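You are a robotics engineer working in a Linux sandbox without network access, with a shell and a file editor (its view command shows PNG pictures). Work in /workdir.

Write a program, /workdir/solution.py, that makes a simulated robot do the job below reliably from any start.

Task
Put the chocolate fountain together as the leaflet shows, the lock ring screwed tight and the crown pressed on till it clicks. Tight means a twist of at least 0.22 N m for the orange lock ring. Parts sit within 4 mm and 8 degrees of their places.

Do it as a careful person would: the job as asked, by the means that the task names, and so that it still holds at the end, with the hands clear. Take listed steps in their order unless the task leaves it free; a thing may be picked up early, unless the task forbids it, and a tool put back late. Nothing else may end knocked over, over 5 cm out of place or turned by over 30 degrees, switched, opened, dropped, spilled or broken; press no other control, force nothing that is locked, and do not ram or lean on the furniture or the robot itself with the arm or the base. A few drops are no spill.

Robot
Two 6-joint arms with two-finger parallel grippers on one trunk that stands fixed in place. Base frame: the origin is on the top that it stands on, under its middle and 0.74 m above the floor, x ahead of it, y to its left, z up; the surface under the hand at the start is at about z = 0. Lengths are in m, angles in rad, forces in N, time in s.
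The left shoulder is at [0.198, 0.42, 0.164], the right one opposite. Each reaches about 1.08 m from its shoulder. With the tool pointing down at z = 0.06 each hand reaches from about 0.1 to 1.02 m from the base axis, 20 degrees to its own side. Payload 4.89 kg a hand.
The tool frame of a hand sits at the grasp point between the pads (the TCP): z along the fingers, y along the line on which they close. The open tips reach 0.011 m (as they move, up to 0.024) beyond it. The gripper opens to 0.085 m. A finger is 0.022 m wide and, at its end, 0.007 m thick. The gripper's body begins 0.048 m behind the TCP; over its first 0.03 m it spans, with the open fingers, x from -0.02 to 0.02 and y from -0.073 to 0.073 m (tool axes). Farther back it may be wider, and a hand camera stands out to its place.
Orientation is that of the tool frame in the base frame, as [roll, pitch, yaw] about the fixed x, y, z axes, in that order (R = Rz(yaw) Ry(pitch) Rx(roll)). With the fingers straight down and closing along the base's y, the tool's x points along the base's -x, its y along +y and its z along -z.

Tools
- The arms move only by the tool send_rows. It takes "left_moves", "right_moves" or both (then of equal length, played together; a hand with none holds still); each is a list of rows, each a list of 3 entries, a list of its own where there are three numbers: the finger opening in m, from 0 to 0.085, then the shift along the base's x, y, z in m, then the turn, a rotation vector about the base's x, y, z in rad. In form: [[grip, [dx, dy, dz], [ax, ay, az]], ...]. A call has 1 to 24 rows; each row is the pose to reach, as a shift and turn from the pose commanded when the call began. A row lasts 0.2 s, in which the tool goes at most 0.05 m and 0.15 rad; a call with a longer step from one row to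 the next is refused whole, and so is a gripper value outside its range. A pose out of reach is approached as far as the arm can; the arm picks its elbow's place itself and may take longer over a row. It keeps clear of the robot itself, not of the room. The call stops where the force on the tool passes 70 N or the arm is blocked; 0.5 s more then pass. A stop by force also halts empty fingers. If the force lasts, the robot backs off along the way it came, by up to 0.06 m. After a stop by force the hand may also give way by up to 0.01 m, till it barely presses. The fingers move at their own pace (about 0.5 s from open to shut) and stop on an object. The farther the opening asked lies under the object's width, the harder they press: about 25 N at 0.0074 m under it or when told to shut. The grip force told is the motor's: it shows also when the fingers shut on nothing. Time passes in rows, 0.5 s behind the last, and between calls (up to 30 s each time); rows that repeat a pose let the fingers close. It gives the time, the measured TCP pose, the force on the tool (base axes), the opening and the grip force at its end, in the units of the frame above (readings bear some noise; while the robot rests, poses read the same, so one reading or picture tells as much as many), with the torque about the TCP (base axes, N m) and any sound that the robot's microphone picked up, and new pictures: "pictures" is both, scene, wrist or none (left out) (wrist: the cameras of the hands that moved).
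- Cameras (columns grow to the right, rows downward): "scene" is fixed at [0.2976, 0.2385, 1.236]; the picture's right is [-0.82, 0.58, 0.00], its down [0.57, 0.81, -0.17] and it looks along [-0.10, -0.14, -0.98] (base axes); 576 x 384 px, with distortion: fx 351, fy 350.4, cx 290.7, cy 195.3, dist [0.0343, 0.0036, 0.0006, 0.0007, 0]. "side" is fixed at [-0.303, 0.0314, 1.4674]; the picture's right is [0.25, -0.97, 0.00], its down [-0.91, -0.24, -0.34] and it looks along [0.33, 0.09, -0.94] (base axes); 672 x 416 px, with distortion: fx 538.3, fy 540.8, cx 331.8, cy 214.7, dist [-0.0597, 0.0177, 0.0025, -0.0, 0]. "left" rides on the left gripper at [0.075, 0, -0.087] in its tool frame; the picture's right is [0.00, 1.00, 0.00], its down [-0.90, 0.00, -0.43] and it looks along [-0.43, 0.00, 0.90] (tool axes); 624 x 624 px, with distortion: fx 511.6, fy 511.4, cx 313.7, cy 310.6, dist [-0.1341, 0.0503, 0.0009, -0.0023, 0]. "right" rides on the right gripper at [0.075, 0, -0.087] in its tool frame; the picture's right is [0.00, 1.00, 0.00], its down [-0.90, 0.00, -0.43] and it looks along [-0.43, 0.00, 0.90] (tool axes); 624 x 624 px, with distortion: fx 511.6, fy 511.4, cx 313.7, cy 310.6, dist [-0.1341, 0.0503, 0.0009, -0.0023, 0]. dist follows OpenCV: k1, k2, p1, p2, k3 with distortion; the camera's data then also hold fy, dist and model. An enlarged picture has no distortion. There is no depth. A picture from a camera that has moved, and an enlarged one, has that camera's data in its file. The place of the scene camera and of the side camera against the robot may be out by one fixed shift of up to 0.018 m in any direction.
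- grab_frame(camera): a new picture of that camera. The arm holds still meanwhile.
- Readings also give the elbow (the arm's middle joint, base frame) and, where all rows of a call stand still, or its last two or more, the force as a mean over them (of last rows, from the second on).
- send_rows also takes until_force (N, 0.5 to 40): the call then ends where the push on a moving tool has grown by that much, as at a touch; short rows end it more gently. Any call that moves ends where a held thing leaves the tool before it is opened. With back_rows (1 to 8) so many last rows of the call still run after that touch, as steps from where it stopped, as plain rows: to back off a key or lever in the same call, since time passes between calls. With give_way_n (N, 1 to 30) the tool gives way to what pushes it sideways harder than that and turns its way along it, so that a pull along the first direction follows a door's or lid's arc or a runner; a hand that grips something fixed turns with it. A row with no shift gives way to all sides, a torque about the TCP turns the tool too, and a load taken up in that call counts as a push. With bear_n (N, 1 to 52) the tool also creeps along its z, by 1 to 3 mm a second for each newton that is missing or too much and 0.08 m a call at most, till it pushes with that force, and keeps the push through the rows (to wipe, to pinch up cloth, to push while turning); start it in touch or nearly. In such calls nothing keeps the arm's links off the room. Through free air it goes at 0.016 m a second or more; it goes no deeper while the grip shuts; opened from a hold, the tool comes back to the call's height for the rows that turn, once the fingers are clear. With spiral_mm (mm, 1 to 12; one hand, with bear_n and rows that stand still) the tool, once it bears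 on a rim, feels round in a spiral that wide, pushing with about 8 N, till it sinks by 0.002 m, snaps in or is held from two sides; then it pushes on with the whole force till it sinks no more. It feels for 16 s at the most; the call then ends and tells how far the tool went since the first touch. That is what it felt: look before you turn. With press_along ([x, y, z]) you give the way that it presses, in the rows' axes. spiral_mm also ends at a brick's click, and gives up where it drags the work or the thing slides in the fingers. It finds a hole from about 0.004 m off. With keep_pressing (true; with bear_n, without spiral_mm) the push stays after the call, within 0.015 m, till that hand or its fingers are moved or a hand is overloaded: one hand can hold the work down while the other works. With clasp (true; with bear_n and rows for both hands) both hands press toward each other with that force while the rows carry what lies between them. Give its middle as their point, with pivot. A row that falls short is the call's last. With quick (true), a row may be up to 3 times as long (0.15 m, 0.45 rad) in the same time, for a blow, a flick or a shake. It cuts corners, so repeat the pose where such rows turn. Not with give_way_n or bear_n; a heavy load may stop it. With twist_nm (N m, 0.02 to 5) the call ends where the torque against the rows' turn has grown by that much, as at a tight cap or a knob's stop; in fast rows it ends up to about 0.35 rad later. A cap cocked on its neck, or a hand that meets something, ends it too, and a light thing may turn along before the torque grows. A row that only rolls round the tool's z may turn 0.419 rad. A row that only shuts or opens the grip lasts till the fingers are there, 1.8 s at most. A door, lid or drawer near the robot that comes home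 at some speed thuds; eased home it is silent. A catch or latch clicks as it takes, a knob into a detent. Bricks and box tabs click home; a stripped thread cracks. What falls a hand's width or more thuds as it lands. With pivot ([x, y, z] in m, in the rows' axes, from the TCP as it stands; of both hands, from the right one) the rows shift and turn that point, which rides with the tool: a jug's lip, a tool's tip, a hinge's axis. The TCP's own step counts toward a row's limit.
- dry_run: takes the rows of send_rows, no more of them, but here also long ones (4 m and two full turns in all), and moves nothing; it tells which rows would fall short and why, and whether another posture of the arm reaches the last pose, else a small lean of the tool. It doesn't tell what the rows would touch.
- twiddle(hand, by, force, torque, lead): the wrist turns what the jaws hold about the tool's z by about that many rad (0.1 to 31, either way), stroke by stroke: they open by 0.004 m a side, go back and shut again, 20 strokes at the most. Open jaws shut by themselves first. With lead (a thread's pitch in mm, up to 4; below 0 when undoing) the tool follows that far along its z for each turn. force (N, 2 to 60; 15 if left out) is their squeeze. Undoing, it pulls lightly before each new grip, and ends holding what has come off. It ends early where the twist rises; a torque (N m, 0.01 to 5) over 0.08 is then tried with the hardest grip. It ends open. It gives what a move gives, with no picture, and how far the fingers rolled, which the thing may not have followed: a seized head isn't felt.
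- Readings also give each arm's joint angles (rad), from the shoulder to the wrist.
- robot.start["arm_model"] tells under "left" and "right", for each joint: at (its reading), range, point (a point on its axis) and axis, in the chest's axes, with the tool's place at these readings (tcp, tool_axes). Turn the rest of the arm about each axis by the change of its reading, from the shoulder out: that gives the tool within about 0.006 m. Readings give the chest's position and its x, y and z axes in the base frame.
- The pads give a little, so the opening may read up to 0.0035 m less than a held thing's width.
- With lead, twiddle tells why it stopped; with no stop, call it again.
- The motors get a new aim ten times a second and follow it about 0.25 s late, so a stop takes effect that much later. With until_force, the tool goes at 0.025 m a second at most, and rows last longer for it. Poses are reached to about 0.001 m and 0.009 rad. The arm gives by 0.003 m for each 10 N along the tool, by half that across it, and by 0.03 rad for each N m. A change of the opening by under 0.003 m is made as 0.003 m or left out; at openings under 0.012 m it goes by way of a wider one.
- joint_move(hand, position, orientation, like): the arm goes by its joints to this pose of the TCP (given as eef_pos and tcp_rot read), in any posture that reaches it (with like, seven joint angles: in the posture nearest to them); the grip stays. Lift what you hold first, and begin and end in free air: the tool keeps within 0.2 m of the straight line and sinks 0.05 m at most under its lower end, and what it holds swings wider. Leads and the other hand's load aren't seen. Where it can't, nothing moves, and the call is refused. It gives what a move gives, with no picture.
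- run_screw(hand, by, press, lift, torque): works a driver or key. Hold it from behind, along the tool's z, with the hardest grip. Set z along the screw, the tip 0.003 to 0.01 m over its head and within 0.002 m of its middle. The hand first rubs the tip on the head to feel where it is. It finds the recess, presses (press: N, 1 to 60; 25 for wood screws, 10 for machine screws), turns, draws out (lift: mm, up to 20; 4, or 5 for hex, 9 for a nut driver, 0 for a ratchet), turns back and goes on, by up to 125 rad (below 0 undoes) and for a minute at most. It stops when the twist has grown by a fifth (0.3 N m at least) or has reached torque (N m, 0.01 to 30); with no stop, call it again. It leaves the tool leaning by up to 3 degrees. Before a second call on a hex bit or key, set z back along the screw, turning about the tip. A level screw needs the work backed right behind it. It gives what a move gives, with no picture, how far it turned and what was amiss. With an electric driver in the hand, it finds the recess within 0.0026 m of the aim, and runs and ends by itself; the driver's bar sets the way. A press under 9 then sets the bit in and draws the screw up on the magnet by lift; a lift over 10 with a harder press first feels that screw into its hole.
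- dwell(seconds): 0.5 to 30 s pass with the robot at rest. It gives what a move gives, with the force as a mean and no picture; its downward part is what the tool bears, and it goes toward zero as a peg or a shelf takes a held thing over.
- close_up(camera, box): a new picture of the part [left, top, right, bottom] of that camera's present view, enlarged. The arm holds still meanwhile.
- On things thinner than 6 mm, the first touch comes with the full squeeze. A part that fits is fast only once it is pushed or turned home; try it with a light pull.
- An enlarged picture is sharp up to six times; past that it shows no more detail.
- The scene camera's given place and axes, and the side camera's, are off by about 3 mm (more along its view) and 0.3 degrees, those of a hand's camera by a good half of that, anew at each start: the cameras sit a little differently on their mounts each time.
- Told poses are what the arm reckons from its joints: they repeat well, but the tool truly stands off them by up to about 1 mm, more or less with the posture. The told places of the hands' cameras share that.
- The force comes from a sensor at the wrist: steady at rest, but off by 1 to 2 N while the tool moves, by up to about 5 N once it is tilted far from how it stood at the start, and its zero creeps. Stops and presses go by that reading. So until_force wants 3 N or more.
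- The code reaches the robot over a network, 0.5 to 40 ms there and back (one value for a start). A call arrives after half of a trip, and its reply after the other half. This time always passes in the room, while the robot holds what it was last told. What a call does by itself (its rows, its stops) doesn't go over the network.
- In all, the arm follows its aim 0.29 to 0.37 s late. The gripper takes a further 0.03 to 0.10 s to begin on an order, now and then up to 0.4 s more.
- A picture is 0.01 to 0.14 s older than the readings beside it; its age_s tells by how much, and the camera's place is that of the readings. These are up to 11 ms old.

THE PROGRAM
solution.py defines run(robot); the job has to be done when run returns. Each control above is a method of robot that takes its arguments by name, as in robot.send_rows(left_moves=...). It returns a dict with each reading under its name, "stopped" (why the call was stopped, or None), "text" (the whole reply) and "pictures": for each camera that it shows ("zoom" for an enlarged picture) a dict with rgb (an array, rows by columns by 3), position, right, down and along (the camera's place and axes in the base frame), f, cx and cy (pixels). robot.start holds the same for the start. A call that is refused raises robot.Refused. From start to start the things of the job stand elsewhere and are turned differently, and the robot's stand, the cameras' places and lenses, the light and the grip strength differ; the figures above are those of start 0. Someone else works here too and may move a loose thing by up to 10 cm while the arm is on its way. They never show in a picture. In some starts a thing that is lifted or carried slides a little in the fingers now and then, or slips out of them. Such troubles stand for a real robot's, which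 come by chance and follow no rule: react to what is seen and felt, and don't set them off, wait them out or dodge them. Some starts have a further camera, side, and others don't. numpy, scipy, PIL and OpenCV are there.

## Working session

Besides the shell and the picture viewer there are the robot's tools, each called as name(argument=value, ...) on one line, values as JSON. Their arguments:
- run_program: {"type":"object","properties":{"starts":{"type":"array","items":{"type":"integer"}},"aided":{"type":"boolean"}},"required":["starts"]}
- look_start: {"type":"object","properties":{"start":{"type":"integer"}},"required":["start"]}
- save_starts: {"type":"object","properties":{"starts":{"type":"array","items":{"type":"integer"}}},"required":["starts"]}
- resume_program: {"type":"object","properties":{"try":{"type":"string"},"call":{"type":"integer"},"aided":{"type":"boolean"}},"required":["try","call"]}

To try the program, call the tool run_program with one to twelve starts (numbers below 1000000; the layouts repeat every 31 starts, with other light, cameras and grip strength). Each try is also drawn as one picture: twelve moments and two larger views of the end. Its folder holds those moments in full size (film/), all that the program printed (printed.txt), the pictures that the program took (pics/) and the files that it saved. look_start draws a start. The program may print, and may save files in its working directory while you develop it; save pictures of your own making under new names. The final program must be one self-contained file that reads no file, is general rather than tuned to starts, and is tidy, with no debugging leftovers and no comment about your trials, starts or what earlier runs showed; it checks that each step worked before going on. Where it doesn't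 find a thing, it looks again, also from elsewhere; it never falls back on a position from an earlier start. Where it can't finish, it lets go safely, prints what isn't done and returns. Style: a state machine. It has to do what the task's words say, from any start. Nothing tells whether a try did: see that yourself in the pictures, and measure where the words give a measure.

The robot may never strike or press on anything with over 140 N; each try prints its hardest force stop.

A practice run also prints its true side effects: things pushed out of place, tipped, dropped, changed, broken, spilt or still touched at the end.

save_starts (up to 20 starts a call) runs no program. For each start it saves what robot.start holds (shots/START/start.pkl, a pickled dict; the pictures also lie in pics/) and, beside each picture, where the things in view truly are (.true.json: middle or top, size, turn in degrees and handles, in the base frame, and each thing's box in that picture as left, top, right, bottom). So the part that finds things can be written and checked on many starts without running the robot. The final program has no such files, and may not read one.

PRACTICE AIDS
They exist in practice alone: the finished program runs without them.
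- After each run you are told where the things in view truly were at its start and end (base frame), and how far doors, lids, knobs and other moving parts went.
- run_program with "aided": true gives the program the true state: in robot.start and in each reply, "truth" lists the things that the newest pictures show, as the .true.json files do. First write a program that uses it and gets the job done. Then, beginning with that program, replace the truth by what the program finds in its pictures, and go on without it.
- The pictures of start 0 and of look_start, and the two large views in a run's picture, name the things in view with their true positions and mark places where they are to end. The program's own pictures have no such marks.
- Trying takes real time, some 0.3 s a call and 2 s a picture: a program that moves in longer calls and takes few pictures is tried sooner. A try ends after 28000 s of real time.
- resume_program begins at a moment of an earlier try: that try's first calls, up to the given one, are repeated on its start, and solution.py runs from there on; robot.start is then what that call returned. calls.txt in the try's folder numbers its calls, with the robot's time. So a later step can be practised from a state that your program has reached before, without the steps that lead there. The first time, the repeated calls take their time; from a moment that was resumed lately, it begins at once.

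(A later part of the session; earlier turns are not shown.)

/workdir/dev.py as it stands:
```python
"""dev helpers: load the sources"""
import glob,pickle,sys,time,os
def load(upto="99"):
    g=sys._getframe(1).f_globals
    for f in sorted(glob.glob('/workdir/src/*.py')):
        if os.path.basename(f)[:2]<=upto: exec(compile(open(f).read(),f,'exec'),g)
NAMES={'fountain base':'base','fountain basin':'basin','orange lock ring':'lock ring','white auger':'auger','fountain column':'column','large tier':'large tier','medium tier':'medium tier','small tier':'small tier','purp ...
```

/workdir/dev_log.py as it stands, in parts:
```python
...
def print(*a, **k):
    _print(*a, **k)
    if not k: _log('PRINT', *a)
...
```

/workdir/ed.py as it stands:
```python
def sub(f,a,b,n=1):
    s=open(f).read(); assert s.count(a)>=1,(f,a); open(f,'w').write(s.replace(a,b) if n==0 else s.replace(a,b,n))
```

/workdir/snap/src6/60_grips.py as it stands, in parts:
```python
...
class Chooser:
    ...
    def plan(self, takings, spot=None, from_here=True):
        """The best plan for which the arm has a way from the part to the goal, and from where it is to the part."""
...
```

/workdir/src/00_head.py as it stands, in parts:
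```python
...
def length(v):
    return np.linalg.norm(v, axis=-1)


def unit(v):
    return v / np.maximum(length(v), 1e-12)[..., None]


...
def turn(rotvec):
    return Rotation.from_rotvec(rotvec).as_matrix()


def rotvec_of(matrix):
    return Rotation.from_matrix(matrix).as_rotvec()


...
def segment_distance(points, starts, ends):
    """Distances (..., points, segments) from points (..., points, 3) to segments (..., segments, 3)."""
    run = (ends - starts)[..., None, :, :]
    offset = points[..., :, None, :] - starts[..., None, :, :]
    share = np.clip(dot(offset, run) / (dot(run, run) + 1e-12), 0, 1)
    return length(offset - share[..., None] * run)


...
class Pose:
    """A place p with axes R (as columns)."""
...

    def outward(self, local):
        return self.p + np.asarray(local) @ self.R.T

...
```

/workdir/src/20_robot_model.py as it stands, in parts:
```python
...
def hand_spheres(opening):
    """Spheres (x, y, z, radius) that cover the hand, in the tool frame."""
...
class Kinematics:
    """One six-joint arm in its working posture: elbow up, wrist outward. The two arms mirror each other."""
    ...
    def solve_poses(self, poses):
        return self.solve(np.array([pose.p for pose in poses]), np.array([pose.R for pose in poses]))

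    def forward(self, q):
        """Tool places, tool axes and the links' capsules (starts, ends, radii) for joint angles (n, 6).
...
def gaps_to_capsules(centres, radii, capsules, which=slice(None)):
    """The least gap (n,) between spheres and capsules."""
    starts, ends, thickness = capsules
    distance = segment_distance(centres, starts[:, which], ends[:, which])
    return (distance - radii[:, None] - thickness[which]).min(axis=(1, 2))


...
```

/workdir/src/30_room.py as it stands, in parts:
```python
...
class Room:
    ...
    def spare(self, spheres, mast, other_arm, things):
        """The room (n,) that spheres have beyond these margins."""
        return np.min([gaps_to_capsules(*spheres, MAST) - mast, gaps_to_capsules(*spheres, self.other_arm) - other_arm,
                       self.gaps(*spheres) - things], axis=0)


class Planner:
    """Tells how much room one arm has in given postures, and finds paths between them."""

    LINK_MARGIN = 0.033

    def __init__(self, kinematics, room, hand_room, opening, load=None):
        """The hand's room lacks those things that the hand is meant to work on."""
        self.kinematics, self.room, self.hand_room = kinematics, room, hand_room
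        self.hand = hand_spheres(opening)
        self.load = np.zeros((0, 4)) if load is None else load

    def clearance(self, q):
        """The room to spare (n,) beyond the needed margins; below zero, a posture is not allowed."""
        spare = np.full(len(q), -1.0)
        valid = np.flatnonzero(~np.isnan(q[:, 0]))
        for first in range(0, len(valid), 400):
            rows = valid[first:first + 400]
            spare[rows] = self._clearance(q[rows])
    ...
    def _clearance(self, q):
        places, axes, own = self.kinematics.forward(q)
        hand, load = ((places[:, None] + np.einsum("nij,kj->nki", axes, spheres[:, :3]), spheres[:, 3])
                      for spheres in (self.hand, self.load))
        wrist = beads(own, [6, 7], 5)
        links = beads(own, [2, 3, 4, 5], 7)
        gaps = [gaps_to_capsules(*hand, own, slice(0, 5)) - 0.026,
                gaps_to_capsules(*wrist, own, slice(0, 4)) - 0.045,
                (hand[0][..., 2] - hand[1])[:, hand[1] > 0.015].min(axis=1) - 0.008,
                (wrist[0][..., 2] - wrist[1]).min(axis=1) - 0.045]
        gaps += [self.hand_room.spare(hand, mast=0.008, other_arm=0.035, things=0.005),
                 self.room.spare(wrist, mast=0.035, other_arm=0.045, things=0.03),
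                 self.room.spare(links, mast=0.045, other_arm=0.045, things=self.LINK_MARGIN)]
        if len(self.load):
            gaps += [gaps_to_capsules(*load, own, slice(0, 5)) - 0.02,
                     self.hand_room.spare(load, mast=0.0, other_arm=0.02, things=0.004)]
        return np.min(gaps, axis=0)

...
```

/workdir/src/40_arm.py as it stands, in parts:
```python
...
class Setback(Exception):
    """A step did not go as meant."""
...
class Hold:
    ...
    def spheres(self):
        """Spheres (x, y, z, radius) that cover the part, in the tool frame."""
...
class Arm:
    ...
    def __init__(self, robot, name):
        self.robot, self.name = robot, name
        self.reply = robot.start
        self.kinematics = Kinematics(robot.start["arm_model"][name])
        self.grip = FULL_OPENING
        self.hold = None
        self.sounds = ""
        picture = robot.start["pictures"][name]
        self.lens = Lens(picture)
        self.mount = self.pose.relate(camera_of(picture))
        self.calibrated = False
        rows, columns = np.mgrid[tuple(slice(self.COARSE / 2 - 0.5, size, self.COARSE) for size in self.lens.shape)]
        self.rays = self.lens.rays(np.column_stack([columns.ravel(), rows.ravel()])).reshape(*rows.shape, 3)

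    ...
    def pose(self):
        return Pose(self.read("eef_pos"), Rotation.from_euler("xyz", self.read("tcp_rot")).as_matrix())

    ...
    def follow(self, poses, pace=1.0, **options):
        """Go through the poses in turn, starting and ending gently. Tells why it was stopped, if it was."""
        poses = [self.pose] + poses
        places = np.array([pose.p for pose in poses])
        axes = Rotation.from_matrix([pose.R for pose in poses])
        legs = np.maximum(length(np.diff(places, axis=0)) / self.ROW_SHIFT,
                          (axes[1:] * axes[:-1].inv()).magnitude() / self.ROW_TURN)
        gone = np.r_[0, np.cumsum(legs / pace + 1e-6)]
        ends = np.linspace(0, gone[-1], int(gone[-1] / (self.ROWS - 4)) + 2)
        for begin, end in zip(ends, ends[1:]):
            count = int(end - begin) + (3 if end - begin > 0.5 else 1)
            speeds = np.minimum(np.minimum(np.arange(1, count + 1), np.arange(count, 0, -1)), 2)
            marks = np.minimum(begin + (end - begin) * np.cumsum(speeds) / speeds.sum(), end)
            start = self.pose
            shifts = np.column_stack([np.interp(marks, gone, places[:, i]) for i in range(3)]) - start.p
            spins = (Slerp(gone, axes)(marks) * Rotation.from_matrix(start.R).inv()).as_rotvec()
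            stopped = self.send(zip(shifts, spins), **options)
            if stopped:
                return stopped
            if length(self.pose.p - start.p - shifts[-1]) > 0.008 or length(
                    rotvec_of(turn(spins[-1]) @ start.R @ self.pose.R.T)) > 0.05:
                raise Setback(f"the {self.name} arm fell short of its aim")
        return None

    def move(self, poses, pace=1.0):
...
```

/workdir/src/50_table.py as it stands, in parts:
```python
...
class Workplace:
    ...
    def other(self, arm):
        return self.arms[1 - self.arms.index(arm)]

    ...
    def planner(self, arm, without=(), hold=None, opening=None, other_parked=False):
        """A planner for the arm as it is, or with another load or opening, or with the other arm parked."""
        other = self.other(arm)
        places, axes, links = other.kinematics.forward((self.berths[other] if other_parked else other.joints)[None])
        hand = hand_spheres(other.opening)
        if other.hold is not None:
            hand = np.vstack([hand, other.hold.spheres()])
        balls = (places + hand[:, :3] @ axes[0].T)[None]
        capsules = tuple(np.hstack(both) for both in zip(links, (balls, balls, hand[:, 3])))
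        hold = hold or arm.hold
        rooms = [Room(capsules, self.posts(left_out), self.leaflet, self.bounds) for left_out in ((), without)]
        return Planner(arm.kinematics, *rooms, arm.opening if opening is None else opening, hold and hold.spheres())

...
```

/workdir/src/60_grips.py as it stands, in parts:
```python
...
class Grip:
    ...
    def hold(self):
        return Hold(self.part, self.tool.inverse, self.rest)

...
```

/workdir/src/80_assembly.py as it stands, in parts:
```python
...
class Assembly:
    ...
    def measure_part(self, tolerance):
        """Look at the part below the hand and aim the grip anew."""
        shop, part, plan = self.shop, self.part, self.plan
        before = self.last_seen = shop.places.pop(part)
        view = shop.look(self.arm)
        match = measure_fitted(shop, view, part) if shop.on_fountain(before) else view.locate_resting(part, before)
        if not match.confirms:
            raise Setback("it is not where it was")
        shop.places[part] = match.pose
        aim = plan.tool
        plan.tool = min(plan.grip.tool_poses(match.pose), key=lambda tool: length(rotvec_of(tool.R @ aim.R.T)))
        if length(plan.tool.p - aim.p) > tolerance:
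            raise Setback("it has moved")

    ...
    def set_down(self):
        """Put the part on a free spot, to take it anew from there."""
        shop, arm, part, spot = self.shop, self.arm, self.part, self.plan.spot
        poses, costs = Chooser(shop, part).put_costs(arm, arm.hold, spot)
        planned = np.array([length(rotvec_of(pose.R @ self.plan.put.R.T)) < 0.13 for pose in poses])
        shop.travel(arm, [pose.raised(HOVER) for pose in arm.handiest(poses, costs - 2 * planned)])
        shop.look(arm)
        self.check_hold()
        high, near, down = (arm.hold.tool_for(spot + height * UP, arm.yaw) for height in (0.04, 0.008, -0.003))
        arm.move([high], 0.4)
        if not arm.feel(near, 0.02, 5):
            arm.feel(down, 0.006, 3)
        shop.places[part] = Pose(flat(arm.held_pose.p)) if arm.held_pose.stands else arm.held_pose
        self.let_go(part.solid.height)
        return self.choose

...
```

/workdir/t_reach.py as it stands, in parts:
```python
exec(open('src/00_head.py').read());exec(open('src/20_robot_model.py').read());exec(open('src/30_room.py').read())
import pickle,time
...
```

```bash
cd /workdir && cat lg.sh l2.sh; grep -n "PRINT\|!!" runs/024_start1/log.txt | cut -c1-260 | head -30; grep -n "PRINT\|!!" runs/024_start5/log.txt | cut -c1-260 | head -50; cat dev_probe2.py; cat runs/025_start1/printed.txt | cut -c1-250 | head -50
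```

```text
#!/bin/bash
# lg.sh run 'state regex' : raw calls within matching states
awk -v pat="$2" '/^==/{on=($0~pat)} on' runs/$1/log.txt | sed -E "s/\{'until_force': ([0-9]+)\}/uf\1/; s/the force on the tool changed by as much as was asked.*/TOUCH/; s/\{'pictures': 'wrist'\}/PIC/" | cut -c1-${3:-190}
#!/bin/bash
# l2.sh run from_call to_call [width]
awk -v a=$2 -v b=$3 '/^  [0-9]+ t=/{n=$1} n>=a && n<=b' runs/$1/log.txt | grep -v "^   !!" | sed -E "s/\{'until_force': ([0-9]+)\}/uf\1/; s/\{'pictures': 'wrist'\}/PIC/; s/ M\[[^]]*\]//; s/the force on the tool changed by as much as was asked.*/TOUCH/; s/ t=[0-9.]+ call=[0-9]+ cpu=[0-9]+//; s/ +/ /g; s/leaflet .*//" | cut -c1-${4:-170}
81:PRINT basin: fitted, -0.1 mm and 0.1 degrees off its seat
93:PRINT lock ring: it is not where it was
108:   !! 66 {'left hand out of reach, approached as far as the arm can': "row 4 (row 4: the arm would meet the robot's body; short by 0.012 m and 0.0 rad)"} [-0.641, -0.3, 0.0, 2.583, 1.658, 1.986, -0.508]
109:PRINT lock ring: the left arm fell short of its aim
120:   !! 71 {'left hand out of reach, approached as far as the arm can': "row 4 (row 4: the arm would meet the robot's body; short by 0.012 m and 0.0 rad)"} [-0.642, -0.305, 0.0, 2.585, 1.658, 1.984, -0.511]
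121:PRINT lock ring: the left arm fell short of its aim
132:   !! 76 {'left hand out of reach, approached as far as the arm can': "row 4 (row 4: the arm would meet the robot's body; short by 0.012 m and 0.0 rad)"} [-0.642, -0.297, 0.0, 2.581, 1.658, 1.986, -0.506]
133:PRINT lock ring: the left arm fell short of its aim
144:   !! 81 {'left hand out of reach, approached as far as the arm can': "row 4 (row 4: the arm would meet the robot's body; short by 0.012 m and 0.0 rad)"} [-0.644, -0.304, 0.0, 2.583, 1.658, 1.984, -0.508]
145:PRINT lock ring: the left arm fell short of its aim
156:   !! 86 {'left hand out of reach, approached as far as the arm can': "row 4 (row 4: the arm would meet the robot's body; short by 0.011 m and 0.0 rad)"} [-0.642, -0.297, 0.0, 2.585, 1.662, 1.986, -0.504]
157:PRINT lock ring: the left arm fell short of its aim
168:   !! 91 {'left hand out of reach, approached as far as the arm can': "row 4 (row 4: the arm would meet the robot's body; short by 0.012 m and 0.0 rad)"} [-0.646, -0.3, 0.0, 2.583, 1.66, 1.984, -0.508]
169:PRINT lock ring: the left arm fell short of its aim
180:   !! 96 {'left hand out of reach, approached as far as the arm can': "row 4 (row 4: the arm would meet the robot's body; short by 0.012 m and 0.0 rad)"} [-0.646, -0.302, 0.0, 2.583, 1.66, 1.983, -0.508]
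181:PRINT lock ring: the left arm fell short of its aim
193:   !! 102 {'left hand out of reach, approached as far as the arm can': "row 4 (row 4: the arm would meet the robot's body; short by 0.006 m and 0.0 rad)"} [-0.646, -0.213, 0.0, 2.623, 1.784, 1.983, -0.506]
194:PRINT lock ring: the left arm fell short of its aim
198:   !! 104 {'left hand out of reach, approached as far as the arm can': "row 1 (row 1: the arm would meet the robot's body; short by 0.006 m and 0.0 rad)"} [-0.646, -0.216, 0.0, 2.621, 1.778, 1.983, -0.506]
199:PRINT lock ring: the left arm fell short of its aim
203:   !! 106 {'left hand out of reach, approached as far as the arm can': "row 1 (row 1: the arm would meet the robot's body; short by 0.005 m and 0.0 rad)"} [-0.646, -0.22, 0.0, 2.62, 1.773, 1.983, -0.506]
204:PRINT lock ring: the left arm fell short of its aim
209:   !! 108 {'left hand out of reach, approached as far as the arm can': "row 1 (row 1: the arm would meet the robot's body; short by 0.007 m and 0.0 rad)"} [-0.646, -0.22, 0.0, 2.62, 1.773, 1.983, -0.506]
210:PRINT lock ring: the left arm fell short of its aim
212:PRINT Not done: lock ring, auger, column, large tier, medium tier, small tier, crown
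65:PRINT basin: fitted, -0.4 mm and 0.1 degrees off its seat
84:PRINT lock ring: injected slip
153:PRINT lock ring: fitted, -0.8 mm and 0.7 degrees off its seat
172:PRINT auger: injected slip
176:   !! 103 {'left hand out of reach, approached as far as the arm can': 'row 7 (row 7: joint 3 at its end (1 is at the shoulder); short by 0.007 m and 0.0 rad)'} [0.78, 1.07, 0.0, 0.023, 1.314, 1.367, -0.757]
193:PRINT auger: no camera gets to where it is needed
241:PRINT auger: the fingers shut to 15 mm
255:PRINT auger: it has moved
269:PRINT auger: it has moved
306:PRINT auger: fitted, -0.6 mm and 6.4 degrees off its seat
320:PRINT column: the left arm was stopped: stopped in row 7 (left hand): the held thing left the tool; the commanded pose is now the measured one
365:PRINT column: fitted, -0.3 mm and 0.2 degrees off its seat
376:PRINT large tier: it is not where it was
382:   !! 220 {'left hand out of reach, approached as far as the arm can': 'row 15 (row 15: the arm would meet the other arm; short by 0.018 m and 0.14 rad)'} [0.974, 0.347, 0.0, 0.857, 1.028, 1.363, 0.522]
384:PRINT large tier: the left arm fell short of its aim
389:   !! 222 {'left hand out of reach, approached as far as the arm can': 'row 1 (row 1: the arm would meet the other arm; short by 0.006 m and 0.052 rad)'} [0.974, 0.347, 0.0, 0.857, 1.028, 1.363, 0.522]
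391:PRINT large tier: the left arm fell short of its aim
396:   !! 224 {'left hand out of reach, approached as far as the arm can': 'row 1 (row 1: the arm would meet the other arm; short by 0.006 m and 0.052 rad)'} [0.974, 0.347, 0.0, 0.857, 1.028, 1.363, 0.522]
398:PRINT large tier: the left arm fell short of its aim
403:   !! 226 {'left hand out of reach, approached as far as the arm can': 'row 1 (row 1: the arm would meet the other arm; short by 0.006 m and 0.052 rad)'} [0.974, 0.347, 0.0, 0.857, 1.028, 1.363, 0.522]
405:PRINT large tier: the left arm fell short of its aim
410:   !! 228 {'left hand out of reach, approached as far as the arm can': 'row 1 (row 1: the arm would meet the other arm; short by 0.006 m and 0.052 rad)'} [0.974, 0.347, 0.0, 0.857, 1.028, 1.363, 0.522]
412:PRINT large tier: the left arm fell short of its aim
417:   !! 230 {'left hand out of reach, approached as far as the arm can': 'row 1 (row 1: the arm would meet the other arm; short by 0.006 m and 0.052 rad)'} [0.974, 0.347, 0.0, 0.857, 1.028, 1.363, 0.522]
419:PRINT large tier: the left arm fell short of its aim
424:   !! 232 {'left hand out of reach, approached as far as the arm can': 'row 1 (row 1: the arm would meet the other arm; short by 0.006 m and 0.052 rad)'} [0.974, 0.347, 0.0, 0.857, 1.028, 1.363, 0.522]
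426:PRINT large tier: the left arm fell short of its aim
431:   !! 234 {'left hand out of reach, approached as far as the arm can': 'row 1 (row 1: the arm would meet the other arm; short by 0.006 m and 0.052 rad)'} [0.974, 0.347, 0.0, 0.857, 1.028, 1.363, 0.522]
433:PRINT large tier: the left arm fell short of its aim
438:   !! 236 {'left hand out of reach, approached as far as the arm can': 'row 1 (row 1: the arm would meet the other arm; short by 0.006 m and 0.052 rad)'} [0.974, 0.347, 0.0, 0.857, 1.028, 1.363, 0.522]
440:PRINT large tier: the left arm fell short of its aim
445:   !! 238 {'left hand out of reach, approached as far as the arm can': 'row 1 (row 1: the arm would meet the other arm; short by 0.006 m and 0.052 rad)'} [0.974, 0.347, 0.0, 0.857, 1.028, 1.363, 0.522]
447:PRINT large tier: the left arm fell short of its aim
453:PRINT Not done: large tier, medium tier, small tier, crown

import pickle, re, time
def run(robot):
    d = pickle.load(open('/workdir/shots/1/start.pkl', 'rb')) if 'arm_model' not in robot.start else robot.start
    K = Kinematics(d['arm_model']['left']); r0 = robot.start
    here = Pose(np.array(r0['left_eef_pos']), Rotation.from_euler('xyz', r0['left_tcp_rot']).as_matrix())
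    rng = np.random.default_rng(1); out = []; t0 = time.time()
    def dry(poses, g):
        rows = [[g, (t.p - here.p).tolist(), rotvec_of(t.R @ here.R.T).tolist()] for t in poses]
        return robot.dry_run(left_moves=rows)['text']
    for g in (0.078, 0.066, 0.03):
        print(g, dry([here.raised(-0.085)], g)[:150])
    foot = K.foot
    while len(out) < 900 and time.time() - t0 < 900:
        az = rng.uniform(0.1, 0.7); out_dir = np.array([np.cos(az), np.sin(az), 0])
        tilt = rng.uniform(-0.95, -0.3); yaw = az + rng.uniform(-0.7, 0.7); g = rng.choice([0.078, 0.066, 0.05])
        if rng.random() < 0.3: tilt, yaw = rng.uniform(0.3, 0.8), yaw + np.pi * rng.choice([-1, 1])
        R = tool_axes(yaw, tilt); z = rng.uniform(0.02, 0.12)
        far, near = Pose(foot + 0.25 * out_dir + z * UP, R), Pose(foot + 0.06 * out_dir + z * UP, R)
        q = K.solve_poses([far])[0]
        if np.isnan(q[0]): continue
        q0 = K.solve_poses([here.shifted([.12, .04, .03])])[0]
        pl, ax, _ = K.forward(np.linspace(q0, q, 4))
        try: text = dry([Pose(*x) for x in zip(pl, ax)] + [near], g)
        except robot.Refused as e: text = 'REFUSED ' + str(e)
        out.append((far.p, near.p, R, g, text))
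    pickle.dump(out, open('probe.pkl', 'wb')); print(len(out), time.time() - t0)
0.078 every row is in reach
0.066 every row is in reach
0.03 every row is in reach
900 245.10708379745483
```

```bash
cd /workdir && cat > t_self.py <<'E'
from dev import *;load('50')
import re
d=pickle.load(open('shots/1/start.pkl','rb'));K={h[0]:Kinematics(d['arm_model'][h]) for h in('left','right')}
rows=[]
for f in sorted(glob.glob('runs/0[12]*/log.txt')):
    last={}
    for l in open(f):
        m=re.match(r"  (\d+) t=\S+ \S* ?([lr])\d* .*-> \[([^]]*)\] \[([^]]*)\] F.* w(\S+) g",l)
        if not m: continue
        n,h,p,r,w=m.groups();P=Pose(np.array(eval(p))/1000,Rotation.from_euler('xyz',eval(r)).as_matrix())
        q=K[h].solve_poses([P])
        if np.isnan(q[0,0]): continue
        pl,ax,own=K[h].forward(q);hs=hand_spheres(float(np.clip(float(w),0,.085)));c=pl+hs[:,:3]@ax[0].T
        G=segment_distance(c[None],own[0][:,:5],own[1][:,:5])[0]-hs[:,3:]-own[2][:5]
        o=last.get('lr'.replace(h,''));O=None
        if o is not None: O=segment_distance(c[None],o[0],o[1])[0]-hs[:,3:]-o[2]
        last[h]=own
        rows.append((f[5:-8],n,'body' if "robot's body" in l else 'other' if 'other arm' in l else 'x' if 'out of reach' in l else '',G,O,q[0],hs))
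np.set_printoptions(suppress=True,linewidth=200)
print(len(rows))
seen=set()
for r in sorted(rows,key=lambda r:r[3].min()):
    key=(r[0],r[2],round(r[3].min()*300))
    if r[3].min()>.048 or key in seen: continue
    seen.add(key);print(r[0],r[1],r[2] or '-',(r[3].min(axis=0)*1000).round(),r[3].argmin(axis=0),r[5].round(2))
print('other');seen=set()
for r in sorted([r for r in rows if r[4] is not None],key=lambda r:r[4].min()):
    key=(r[0],r[2],round(r[4].min()*300))
    if r[4].min()>.075 or key in seen: continue
    seen.add(key);print(r[0],r[1],r[2] or '-',(r[4].min(axis=0)*1000).round(),r[4].argmin(axis=0))
E
python3 t_self.py | head -70
```

```text
8259
024_start1 68 - [94. 42. 22. 46. 62.] [13 12 12 10  3] [-0.64 -0.48  2.42  1.32  1.99 -0.51]
024_start1 100 - [58. 42. 30. 47. 62.] [12 12 10 10  3] [-0.64 -0.39  2.52  1.51  1.99 -0.51]
020_start29 23 - [66. 52. 31. 45. 67.] [12 12 10 10  3] [-1.15 -0.45  2.53  1.53  1.94 -0.53]
024_start1 102 body [31. 44. 44. 73. 63.] [12 12  3  8  3] [-0.65 -0.21  2.62  1.78  1.98 -0.51]
024_start1 65 - [59. 44. 32. 49. 63.] [12 12 10 10  3] [-0.64 -0.38  2.52  1.51  1.98 -0.5 ]
024_start1 104 body [32. 44. 44. 72. 63.] [12 12  3  8  3] [-0.65 -0.22  2.62  1.78  1.98 -0.51]
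022_start166 58 - [43. 63. 32. 46. 85.] [19 19  3  3  2] [ 1.14 -0.09  2.6   1.78  1.68 -0.13]
022_start135 63 - [53. 64. 33. 52. 83.] [19  3  3  3  2] [ 1.29 -0.15  2.62  1.85  1.74 -0.23]
020_start29 28 - [35. 45. 37. 79. 68.] [12  3  3  3  3] [-1.15 -0.2   2.68  1.94  1.93 -0.52]
022_start26 40 - [66. 52. 35. 52. 63.] [12 12 10 10  3] [ 0.88 -0.44  2.53  1.56  1.96 -0.58]
020_start26 39 - [66. 53. 36. 52. 63.] [12 12 10 10  3] [ 0.88 -0.44  2.53  1.56  1.96 -0.59]
020_start29 27 - [39. 45. 37. 79. 68.] [12  3  3  3  3] [-1.15 -0.2   2.68  1.94  1.93 -0.52]
018_start26 39 - [68. 55. 37. 53. 64.] [12 12 10 10  3] [ 0.89 -0.43  2.53  1.56  1.95 -0.57]
018_start29 51 - [75. 63. 38. 49. 79.] [12 12 10 10  2] [-1.26 -0.34  2.49  1.47  1.88 -0.37]
022_start26 44 - [38. 52. 46. 87. 64.] [12  3  3  8  3] [ 0.9  -0.18  2.67  1.96  1.95 -0.57]
020_start29 29 - [39. 45. 38. 65. 68.] [12  3  3  8  3] [-1.15 -0.32  2.62  1.76  1.93 -0.52]
020_start26 43 - [38. 52. 47. 88. 64.] [12  3  3  8  3] [ 0.9  -0.17  2.67  1.97  1.96 -0.57]
018_start26 44 - [69. 57. 39. 55. 64.] [12 12 10 10  3] [ 0.9  -0.42  2.52  1.56  1.95 -0.57]
024_start1 87 - [40. 43. 45. 62. 62.] [12 12 10  9  3] [-0.64 -0.3   2.58  1.66  1.99 -0.51]
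024_start1 86 body [40. 43. 45. 62. 62.] [12 12 10  9  3] [-0.64 -0.3   2.58  1.66  1.99 -0.51]
020_start151 44 - [72. 61. 40. 53. 70.] [12 12 10 10  3] [-1.38 -0.42  2.51  1.54  1.92 -0.5 ]
022_start151 44 - [73. 61. 40. 53. 70.] [12 12 10 10  3] [-1.38 -0.42  2.51  1.54  1.92 -0.5 ]
022_start163 43 - [73. 62. 40. 53. 70.] [12 12 10 10  3] [-0.86 -0.42  2.51  1.54  1.92 -0.5 ]
020_start127 157 - [79. 50. 42. 74. 78.] [19  3  3 15  3] [-0.79 -0.46  2.72  2.04  1.8  -0.77]
020_start151 29 - [94. 58. 42. 70. 84.] [3 3 3 3 2] [-0.05 -0.36  2.7   2.08  1.74 -0.55]
022_start151 31 - [94. 58. 42. 70. 84.] [3 3 3 3 2] [-0.05 -0.37  2.7   2.07  1.73 -0.56]
020_start127 158 - [80. 50. 42. 73. 79.] [19  3  3 15  3] [-0.79 -0.46  2.72  2.04  1.8  -0.77]
020_start26 44 - [42. 52. 48. 72. 64.] [12  3  3  8  3] [ 0.9  -0.3   2.62  1.78  1.96 -0.56]
020_start132 41 - [75. 64. 43. 56. 71.] [12 12 10 10  3] [-0.87 -0.41  2.51  1.54  1.92 -0.5 ]
022_start26 45 - [43. 52. 48. 72. 64.] [12  3  3  8  3] [ 0.9  -0.3   2.61  1.78  1.95 -0.57]
018_start29 56 - [43. 58. 44. 75. 79.] [12  3  3  3  2] [-1.26 -0.09  2.61  1.85  1.88 -0.36]
022_start166 61 - [69. 59. 43. 53. 85.] [19 19 12 12  2] [ 1.14 -0.32  2.46  1.41  1.68 -0.12]
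023_start6 49 - [100.  58.  43.  74.  83.] [12  3  3  3  2] [ 0.69 -0.45  2.66  1.95  1.75 -0.59]
020_start124 44 - [82. 61. 44. 56. 69.] [12  3 10 10  3] [-1.79 -0.53  2.55  1.64  1.89 -0.68]
024_start6 46 - [97. 58. 44. 74. 83.] [12  3  3  3  2] [ 0.69 -0.46  2.65  1.93  1.75 -0.59]
022_start163 48 - [44. 54. 46. 84. 70.] [12  3  3  3  3] [-0.86 -0.16  2.65  1.94  1.92 -0.5 ]
018_start1 189 - [101.  59.  44.  73.  83.] [12  3  3  3  2] [ 0.96 -0.46  2.65  1.94  1.74 -0.58]
022_start124 39 - [189.  91.  44.  54.  89.] [3 3 3 3 2] [ 0.54 -1.22  2.63  1.99  1.58  0.01]
023_start1 73 - [92. 59. 45. 74. 83.] [3 3 3 3 2] [ 0.97 -0.34  2.71  2.1   1.75 -0.57]
024_start6 45 - [89. 58. 45. 75. 83.] [3 3 3 3 2] [ 0.69 -0.33  2.72  2.12  1.75 -0.59]
018_start29 57 - [47. 58. 45. 75. 79.] [12 12  3  3  2] [-1.26 -0.21  2.57  1.68  1.88 -0.36]
022_start26 41 - [45. 53. 48. 74. 64.] [12  3  3  8  3] [ 0.91 -0.29  2.62  1.8   1.96 -0.56]
020_start151 48 - [49. 54. 45. 83. 71.] [12  3  3  3  3] [-1.39 -0.17  2.65  1.93  1.91 -0.5 ]
020_start127 159 - [85. 50. 45. 63. 79.] [19  3  3 15  3] [-0.79 -0.57  2.65  1.86  1.8  -0.77]
018_start26 40 - [45. 53. 49. 73. 64.] [12  3  3  8  3] [ 0.9  -0.29  2.62  1.8   1.96 -0.57]
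022_start151 48 - [48. 54. 46. 83. 70.] [12  3  3  3  3] [-1.38 -0.16  2.65  1.93  1.92 -0.5 ]
020_start124 45 - [63. 51. 46. 73. 70.] [12  3  3  8  3] [-1.76 -0.39  2.65  1.88  1.89 -0.65]
020_start132 44 - [48. 54. 46. 84. 70.] [12  3  3  3  3] [-0.86 -0.16  2.65  1.94  1.92 -0.5 ]
022_start163 47 - [48. 54. 46. 84. 70.] [12  3  3  3  3] [-0.86 -0.16  2.65  1.94  1.92 -0.5 ]
022_start124 45 - [63. 51. 46. 72. 70.] [12  3  3  8  3] [-1.77 -0.4   2.65  1.87  1.88 -0.66]
020_start26 40 - [46. 53. 49. 73. 64.] [12  3  3  8  3] [ 0.89 -0.29  2.62  1.8   1.95 -0.57]
020_start141 27 - [131. 107.  47.  57.  89.] [19  3  3  3  2] [-0.47 -0.45  2.64  2.04  1.56  0.05]
022_start172 51 - [86. 62. 47. 59. 71.] [12  3 10 10  3] [-1.49 -0.52  2.54  1.65  1.88 -0.65]
024_start7 157 - [506. 467. 461. 118.  48.] [20 20 13 12  3] [ 0.92  1.02  0.42  0.05  1.7  -0.02]
other
024_start7 103 - [258. 186.  94.  41. 221. 131. 288. 282.] [12  3  3  3  2  2  2  2]
024_start5 220 other [425. 313. 244.  51. 203.  42. 355. 343.] [13 13 13 10  8  8  2  2]
024_start5 221 - [425. 313. 244.  51. 203.  42. 356. 344.] [13 13 13 10  8  8  2  2]
024_start7 146 - [114.  88.  43.  55. 352. 310. 505. 504.] [3 3 3 3 2 2 2 2]
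020_start127 11 - [302. 228. 121.  44. 234.  76. 398. 386.] [13 13 20  5  2  2  2  2]
022_start124 144 - [309. 223. 118.  45. 236.  74. 371. 359.] [13 10 12 10  2  2  2  2]
020_start29 58 - [205. 126.  45.  55. 259. 191. 381. 379.] [12  3 10 10  2  2  2  2]
024_start7 147 - [147.  89.  46.  57. 315. 270. 454. 453.] [3 3 3 3 2 2 2 2]
022_start26 141 - [390. 291. 200.  57. 206.  46. 379. 367.] [13 13 13  5  5  2  2  2]
020_start141 166 - [365. 274. 172.  54. 215.  47. 369. 357.] [20 20 20  5  5  2  2  2]
020_start134 203 - [254. 168. 105.  49. 185.  96. 304. 300.] [13 10 13  5  2  2  2  2]
020_start29 62 - [181. 114.  49.  54. 270. 202. 380. 378.] [12 10 13 10  2  2  2  2]
022_start172 160 - [210. 189.  49.  74. 351. 245. 501. 492.] [17  5  5  5  2  2  2  2]
020_start141 158 - [210. 188.  50.  74. 348. 243. 501. 492.] [17  5  5  5  2  2  2  2]
```

```bash
cd /workdir && python3 - <<'E'
from ed import sub
sub('src/30_room.py','''    LINK_MARGIN = 0.033

    def __init__(self, kinematics, room, hand_room, opening, load=None):
        """The hand's room lacks those things that the hand is meant to work on."""
        self.kinematics, self.room, self.hand_room = kinematics, room, hand_room
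''','''    LINK_MARGIN = 0.033
    SHUN = 0.15                 # the joints keep this far from a shunned posture

    def __init__(self, kinematics, shunned, room, hand_room, opening, load=None):
        """The hand's room lacks those things that the hand is meant to work on."""
        self.kinematics, self.shunned, self.room, self.hand_room = kinematics, shunned, room, hand_room
''')
sub('src/30_room.py','''        gaps = [gaps_to_capsules(*hand, own, slice(0, 5)) - 0.026,
''','''        gaps = [gaps_to_capsules(*hand, own, [0, 3, 4]) - 0.03,
                gaps_to_capsules(*hand, own, [1]) - 0.045,
                gaps_to_capsules(*hand, own, [2]) - 0.022,
''')
sub('src/30_room.py','''mast=0.008, other_arm=0.035, things=0.005),
                 self.room.spare(wrist, mast=0.035, other_arm=0.045, things=0.03),
                 self.room.spare(links, mast=0.045, other_arm=0.045, things=self.LINK_MARGIN)]
''','''mast=0.008, other_arm=0.048, things=0.005),
                 self.room.spare(wrist, mast=0.035, other_arm=0.052, things=0.03),
                 self.room.spare(links, mast=0.045, other_arm=0.052, things=self.LINK_MARGIN)]
        gaps += [0.1 * (length(q - posture) - self.SHUN) for posture in self.shunned]
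''')
sub('src/50_table.py','''        return Planner(arm.kinematics, *rooms, arm.opening if opening is None else opening, hold and hold.spheres())''',
'''        opening = arm.opening if opening is None else opening
        return Planner(arm.kinematics, arm.shunned, *rooms, opening, hold and hold.spheres())''')
sub('src/40_arm.py','''        self.sounds = ""
        picture''','''        self.sounds = ""
        self.shunned = []           # postures that it has failed to get to
        picture''')
sub('src/40_arm.py','''            if length(self.pose.p - start.p - shifts[-1]) > 0.008 or length(
                    rotvec_of(turn(spins[-1]) @ start.R @ self.pose.R.T)) > 0.05:
                raise Setback(f"the {self.name} arm fell short of its aim")
        return None
''','''            aim = Pose(start.p + shifts[-1], turn(spins[-1]) @ start.R)
            if length(self.pose.p - aim.p) > 0.008 or self.pose.angle_to(aim) > 0.05:
                self.shun(aim)
                raise Setback(f"the {self.name} arm fell short of its aim")
        return None

    def shun(self, aim):
        """Remember that the arm could not go on toward this pose."""
        way = np.nan_to_num(self.kinematics.solve_poses([aim])[0] - self.joints)
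        self.shunned.append(self.joints + Planner.SHUN * unit(way))
''')
sub('src/00_head.py','''    def outward(self, local):''','''    def angle_to(self, other):
        return length(rotvec_of(other.R @ self.R.T))

    def outward(self, local):''')
sub('src/80_assembly.py','key=lambda tool: length(rotvec_of(tool.R @ aim.R.T)))','key=aim.angle_to)')
sub('src/80_assembly.py','length(rotvec_of(pose.R @ self.plan.put.R.T)) < 0.13','pose.angle_to(self.plan.put) < 0.13')
E
cat show.py; grep -n "fit#" runs/024_start2/log.txt | sed -n 28,50p | cut -c1-220
```

```text
"""show.py run:idx ... -> m.png overlays of logged fits"""
from dev import *;load('60')
def getfit(run,i,_c={}):
    if run not in _c: _c[run]=pickle.load(open(f'runs/{run}/fits.pkl','rb'))
    f=_c[run][i];rgb=cv2.imdecode(f['jpg'],1)
    return f,View(Lens(dict(f['lens'],rgb=rgb)),Pose(*f['camera']),rgb,np.unpackbits(f['clear']).reshape(624,624)>0)
def draw(v,solid,pose,size=420,crop=True,label=''):
    im=v.rgb.copy();im[~v.clear]=im[~v.clear]*[.7,.7,1.]
    px=v.project(v._outline(solid,pose,4)[0]);ok=px[(px>0).all(1)&(px<624).all(1)]
    if crop and len(ok):
        c=(ok.max(0)+ok.min(0))/2;r=int(min(312,np.ptp(ok,axis=0).max()/2+25));x0,y0=np.clip(c-r,0,624-2*r).astype(int)
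    else: r=312;x0=y0=0
    k=size/(2*r);im=cv2.resize(im[y0:y0+2*r,x0:x0+2*r],(size,size),interpolation=cv2.INTER_CUBIC)
    for p in (px-[x0,y0]+.5)*k-.5:
        if 0<=p[0]<size-1 and 0<=p[1]<size-1: im[int(p[1]+.5),int(p[0]+.5):int(p[0]+2.5)]=(255,0,0)
    cv2.putText(im,label,(3,14),0,.45,(255,255,0));return im
def sheet(ims,n=3):
    while len(ims)%n and len(ims)>n: ims.append(0*ims[0])
    cv2.imwrite('m.png',np.vstack([np.hstack(ims[i:i+n]) for i in range(0,len(ims),n)])[...,::-1])
if __name__=='__main__':
    ims=[]
    for a in sys.argv[1:]:
        run,i=a.split(':');f,v=getfit(run,int(i.rstrip('f')));ims.append(draw(v,Solid(f['profiles']),Pose(*f['pose']),crop=i[-1]!='f',label=a))
    sheet(ims)
140:   fit#27 measure_fitted lock ring e=0.83 c=0.59 d=0.53 p=[281.2  57.1  76.8] moved=[-0.9  0.5 -0.2] lean=0.7 true_err [ 0.3  0.1 -0.2] tilt 0
146:   fit#28 locate_resting auger e=0.82 c=1.00 d=0.31 p=[ 388.6 -153.5    6. ] moved=[ -0.9 -10.5  -0.1] lean=0.0 true_err [ 0.6 -0.5 -0.5] tilt 0
151:   fit#29 locate_resting auger e=0.72 c=0.97 d=0.28 p=[ 388.4 -153.2    5.9] moved=[-0.2  0.3 -0.1] lean=0.0 true_err [ 0.4 -0.2 -0.6] tilt 0
174:   fit#30 locate_resting auger e=0.57 c=0.72 d=0.43 p=[ 506.2 -148.8    7.9] moved=[ 3.5 -3.2 -2. ] lean=90.0 true_err [ 0.5  0.4 -0.1] tilt 90
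181:   fit#31 locate_resting auger e=0.46 c=0.50 d=0.45 p=[ 506.4 -148.6    7.9] moved=[ 0.2  0.2 -0. ] lean=90.0 true_err [ 0.8 -1.3 -0.1] tilt 90
191:   fit#32 locate_resting auger e=0.24 c=0.11 d=0.60 p=[570.3  75.4   6. ] moved=[  2.5 -17.6  -0.3] lean=0.0 true_err [-10.7 218.4  73.5] tilt 90
196:   fit#33 locate_resting auger e=0.08 c=0.00 d=1.35 p=[411.5 209.2   7.9] moved=[-2.9 -4.9  0. ] lean=90.0 true_err [-174.4  276.8   -0.1] tilt 90
199:   fit#34 locate_resting auger e=0.13 c=-0.14 d=0.75 p=[464.1 314.4   6. ] moved=[  3.7 -18.2  -0.1] lean=0.0 true_err [-116.9  457.4   73.5] tilt 90
202:   fit#35 locate_resting auger e=0.13 c=-0.16 d=0.74 p=[493.1 165.2   6. ] moved=[ 5.9 -6.3  0. ] lean=0.0 true_err [-87.9 308.2  73.5] tilt 90
207:   fit#36 locate_resting auger e=0.65 c=0.70 d=1.99 p=[ 511.  -146.4   16.7] moved=[8.2 2.  8.8] lean=94.5 true_err [5.1 1.6 2.8] tilt 90
214:   fit#37 locate_resting auger e=0.66 c=0.78 d=0.30 p=[ 505.2 -148.8    7.8] moved=[-5.9 -2.4 -8.9] lean=90.0 true_err [-0.6  0.4 -0.2] tilt 90
219:   fit#38 locate_resting auger e=0.52 c=0.85 d=0.27 p=[ 506.1 -148.9    7.9] moved=[ 1.  -0.1  0.1] lean=90.0 true_err [ 0.4  0.4 -0.1] tilt 90
228:   fit#39 measure_hold auger e=0.31 c=0.63 d=0.41 p=[309.1 284.1  94.2] moved=[0.3 0.1 0.2] lean=89.8 true_err [-0.  -0.1  1.4] tilt 92
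235:   fit#40 measure_hold auger e=0.31 c=0.62 d=0.42 p=[309.8 283.9  93.9] moved=[0.3 0.1 0.2] lean=90.3 true_err [ 0.4 -0.7  1.5] tilt 92
242:   fit#41 measure_hold auger e=0.34 c=0.57 d=0.41 p=[308.5 284.2  94.3] moved=[0.3 0.1 0.2] lean=89.8 true_err [0.3 0.1 1.5] tilt 91
249:   fit#42 measure_hold auger e=0.37 c=0.56 d=0.40 p=[309.2 283.9  93.5] moved=[0.2 0.1 0.2] lean=90.2 true_err [-0.3 -0.7  1.2] tilt 92
256:   fit#43 measure_hold auger e=0.35 c=0.58 d=0.39 p=[309.5 283.8  93.6] moved=[0.2 0.1 0.2] lean=90.2 true_err [-0.   0.2  1.3] tilt 92
263:   fit#44 measure_hold auger e=0.37 c=0.59 d=0.39 p=[310.3 283.4  93.6] moved=[0.2 0.1 0.2] lean=89.8 true_err [-0.2 -0.2  1.9] tilt 91
270:   fit#45 measure_hold auger e=0.40 c=0.58 d=0.39 p=[309.1 284.1  93. ] moved=[0.2 0.1 0.2] lean=89.9 true_err [-0.1 -0.   1.2] tilt 91
279:   fit#46 measure_hold auger e=0.46 c=0.62 d=0.39 p=[308.9 283.7  93.3] moved=[0.1 0.  0. ] lean=90.2 true_err [0.4 0.1 1. ] tilt 92
289:   fit#47 measure_hold auger e=0.48 c=0.80 d=0.39 p=[467.3 -15.6  92.8] moved=[-0. -0. -0.] lean=89.9 true_err [0.1 0.5 0.9] tilt 91
```

```bash
cd /workdir && python3 show.py 024_start2:30 024_start2:31 024_start2:38 024_start2:39 024_start2:29 024_start2:48
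```

```text
Traceback (most recent call last):
  File "/workdir/show.py", line 23, in <module>
    run,i=a.split(':');f,v=getfit(run,int(i.rstrip('f')));ims.append(draw(v,Solid(f['profiles']),Pose(*f['pose']),crop=i[-1]!='f',label=a))
                           ~~~~~~^^^^^^^^^^^^^^^^^^^^^^^^
  File "/workdir/show.py", line 5, in getfit
    f=_c[run][i];rgb=cv2.imdecode(f['jpg'],1)
      ~~~~~~~^^^
IndexError: list index out of range
```

View /workdir/m.png

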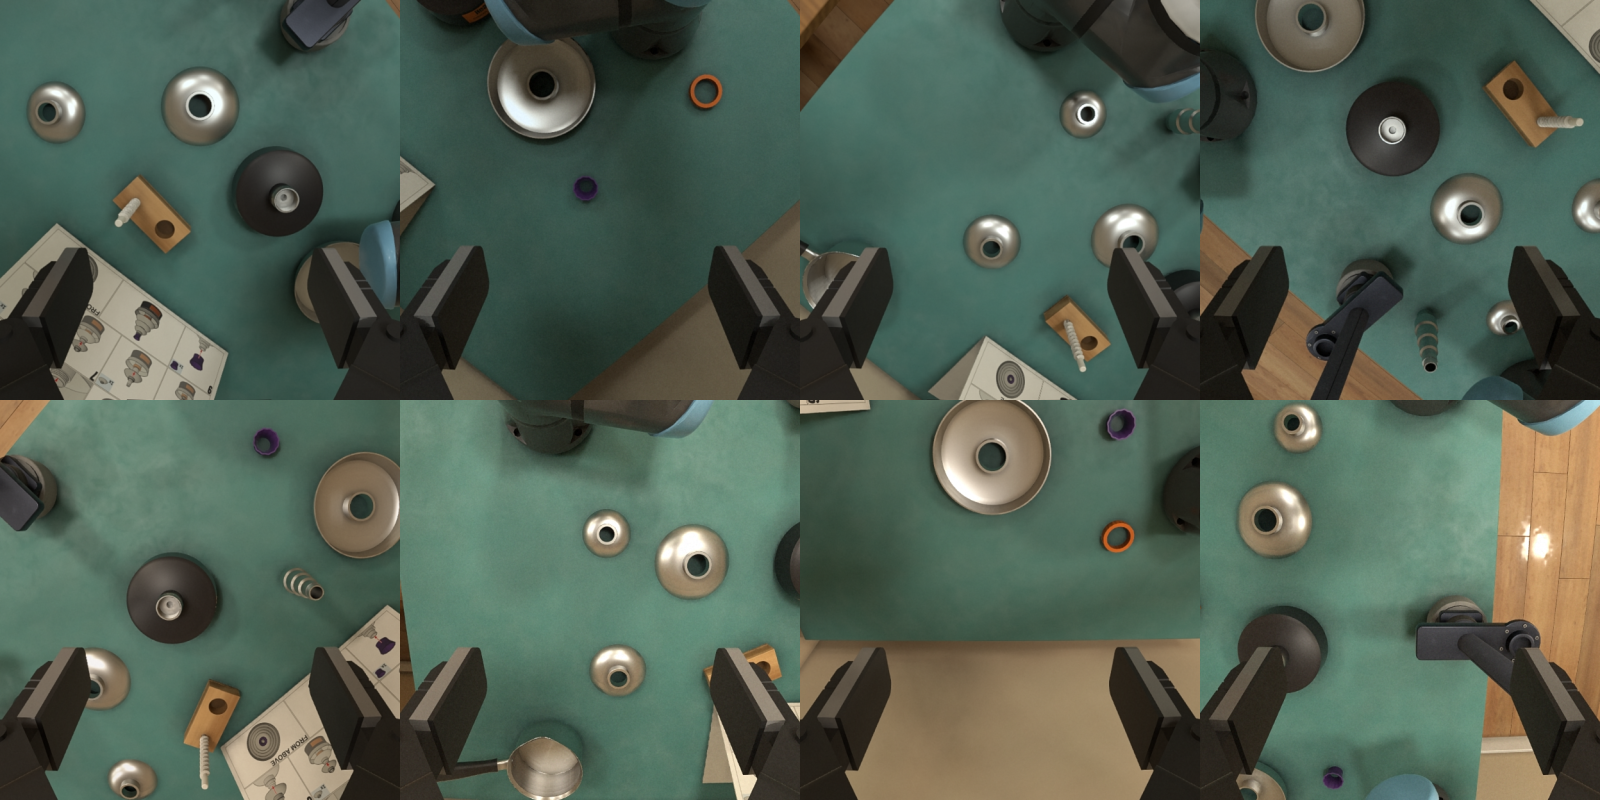

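```bash
cd /workdir && python3 show.py 024_start2:30 024_start2:31 024_start2:38 024_start2:39 024_start2:29 024_start2:47 && cp m.png m2.png
```

```text
(no output)
```

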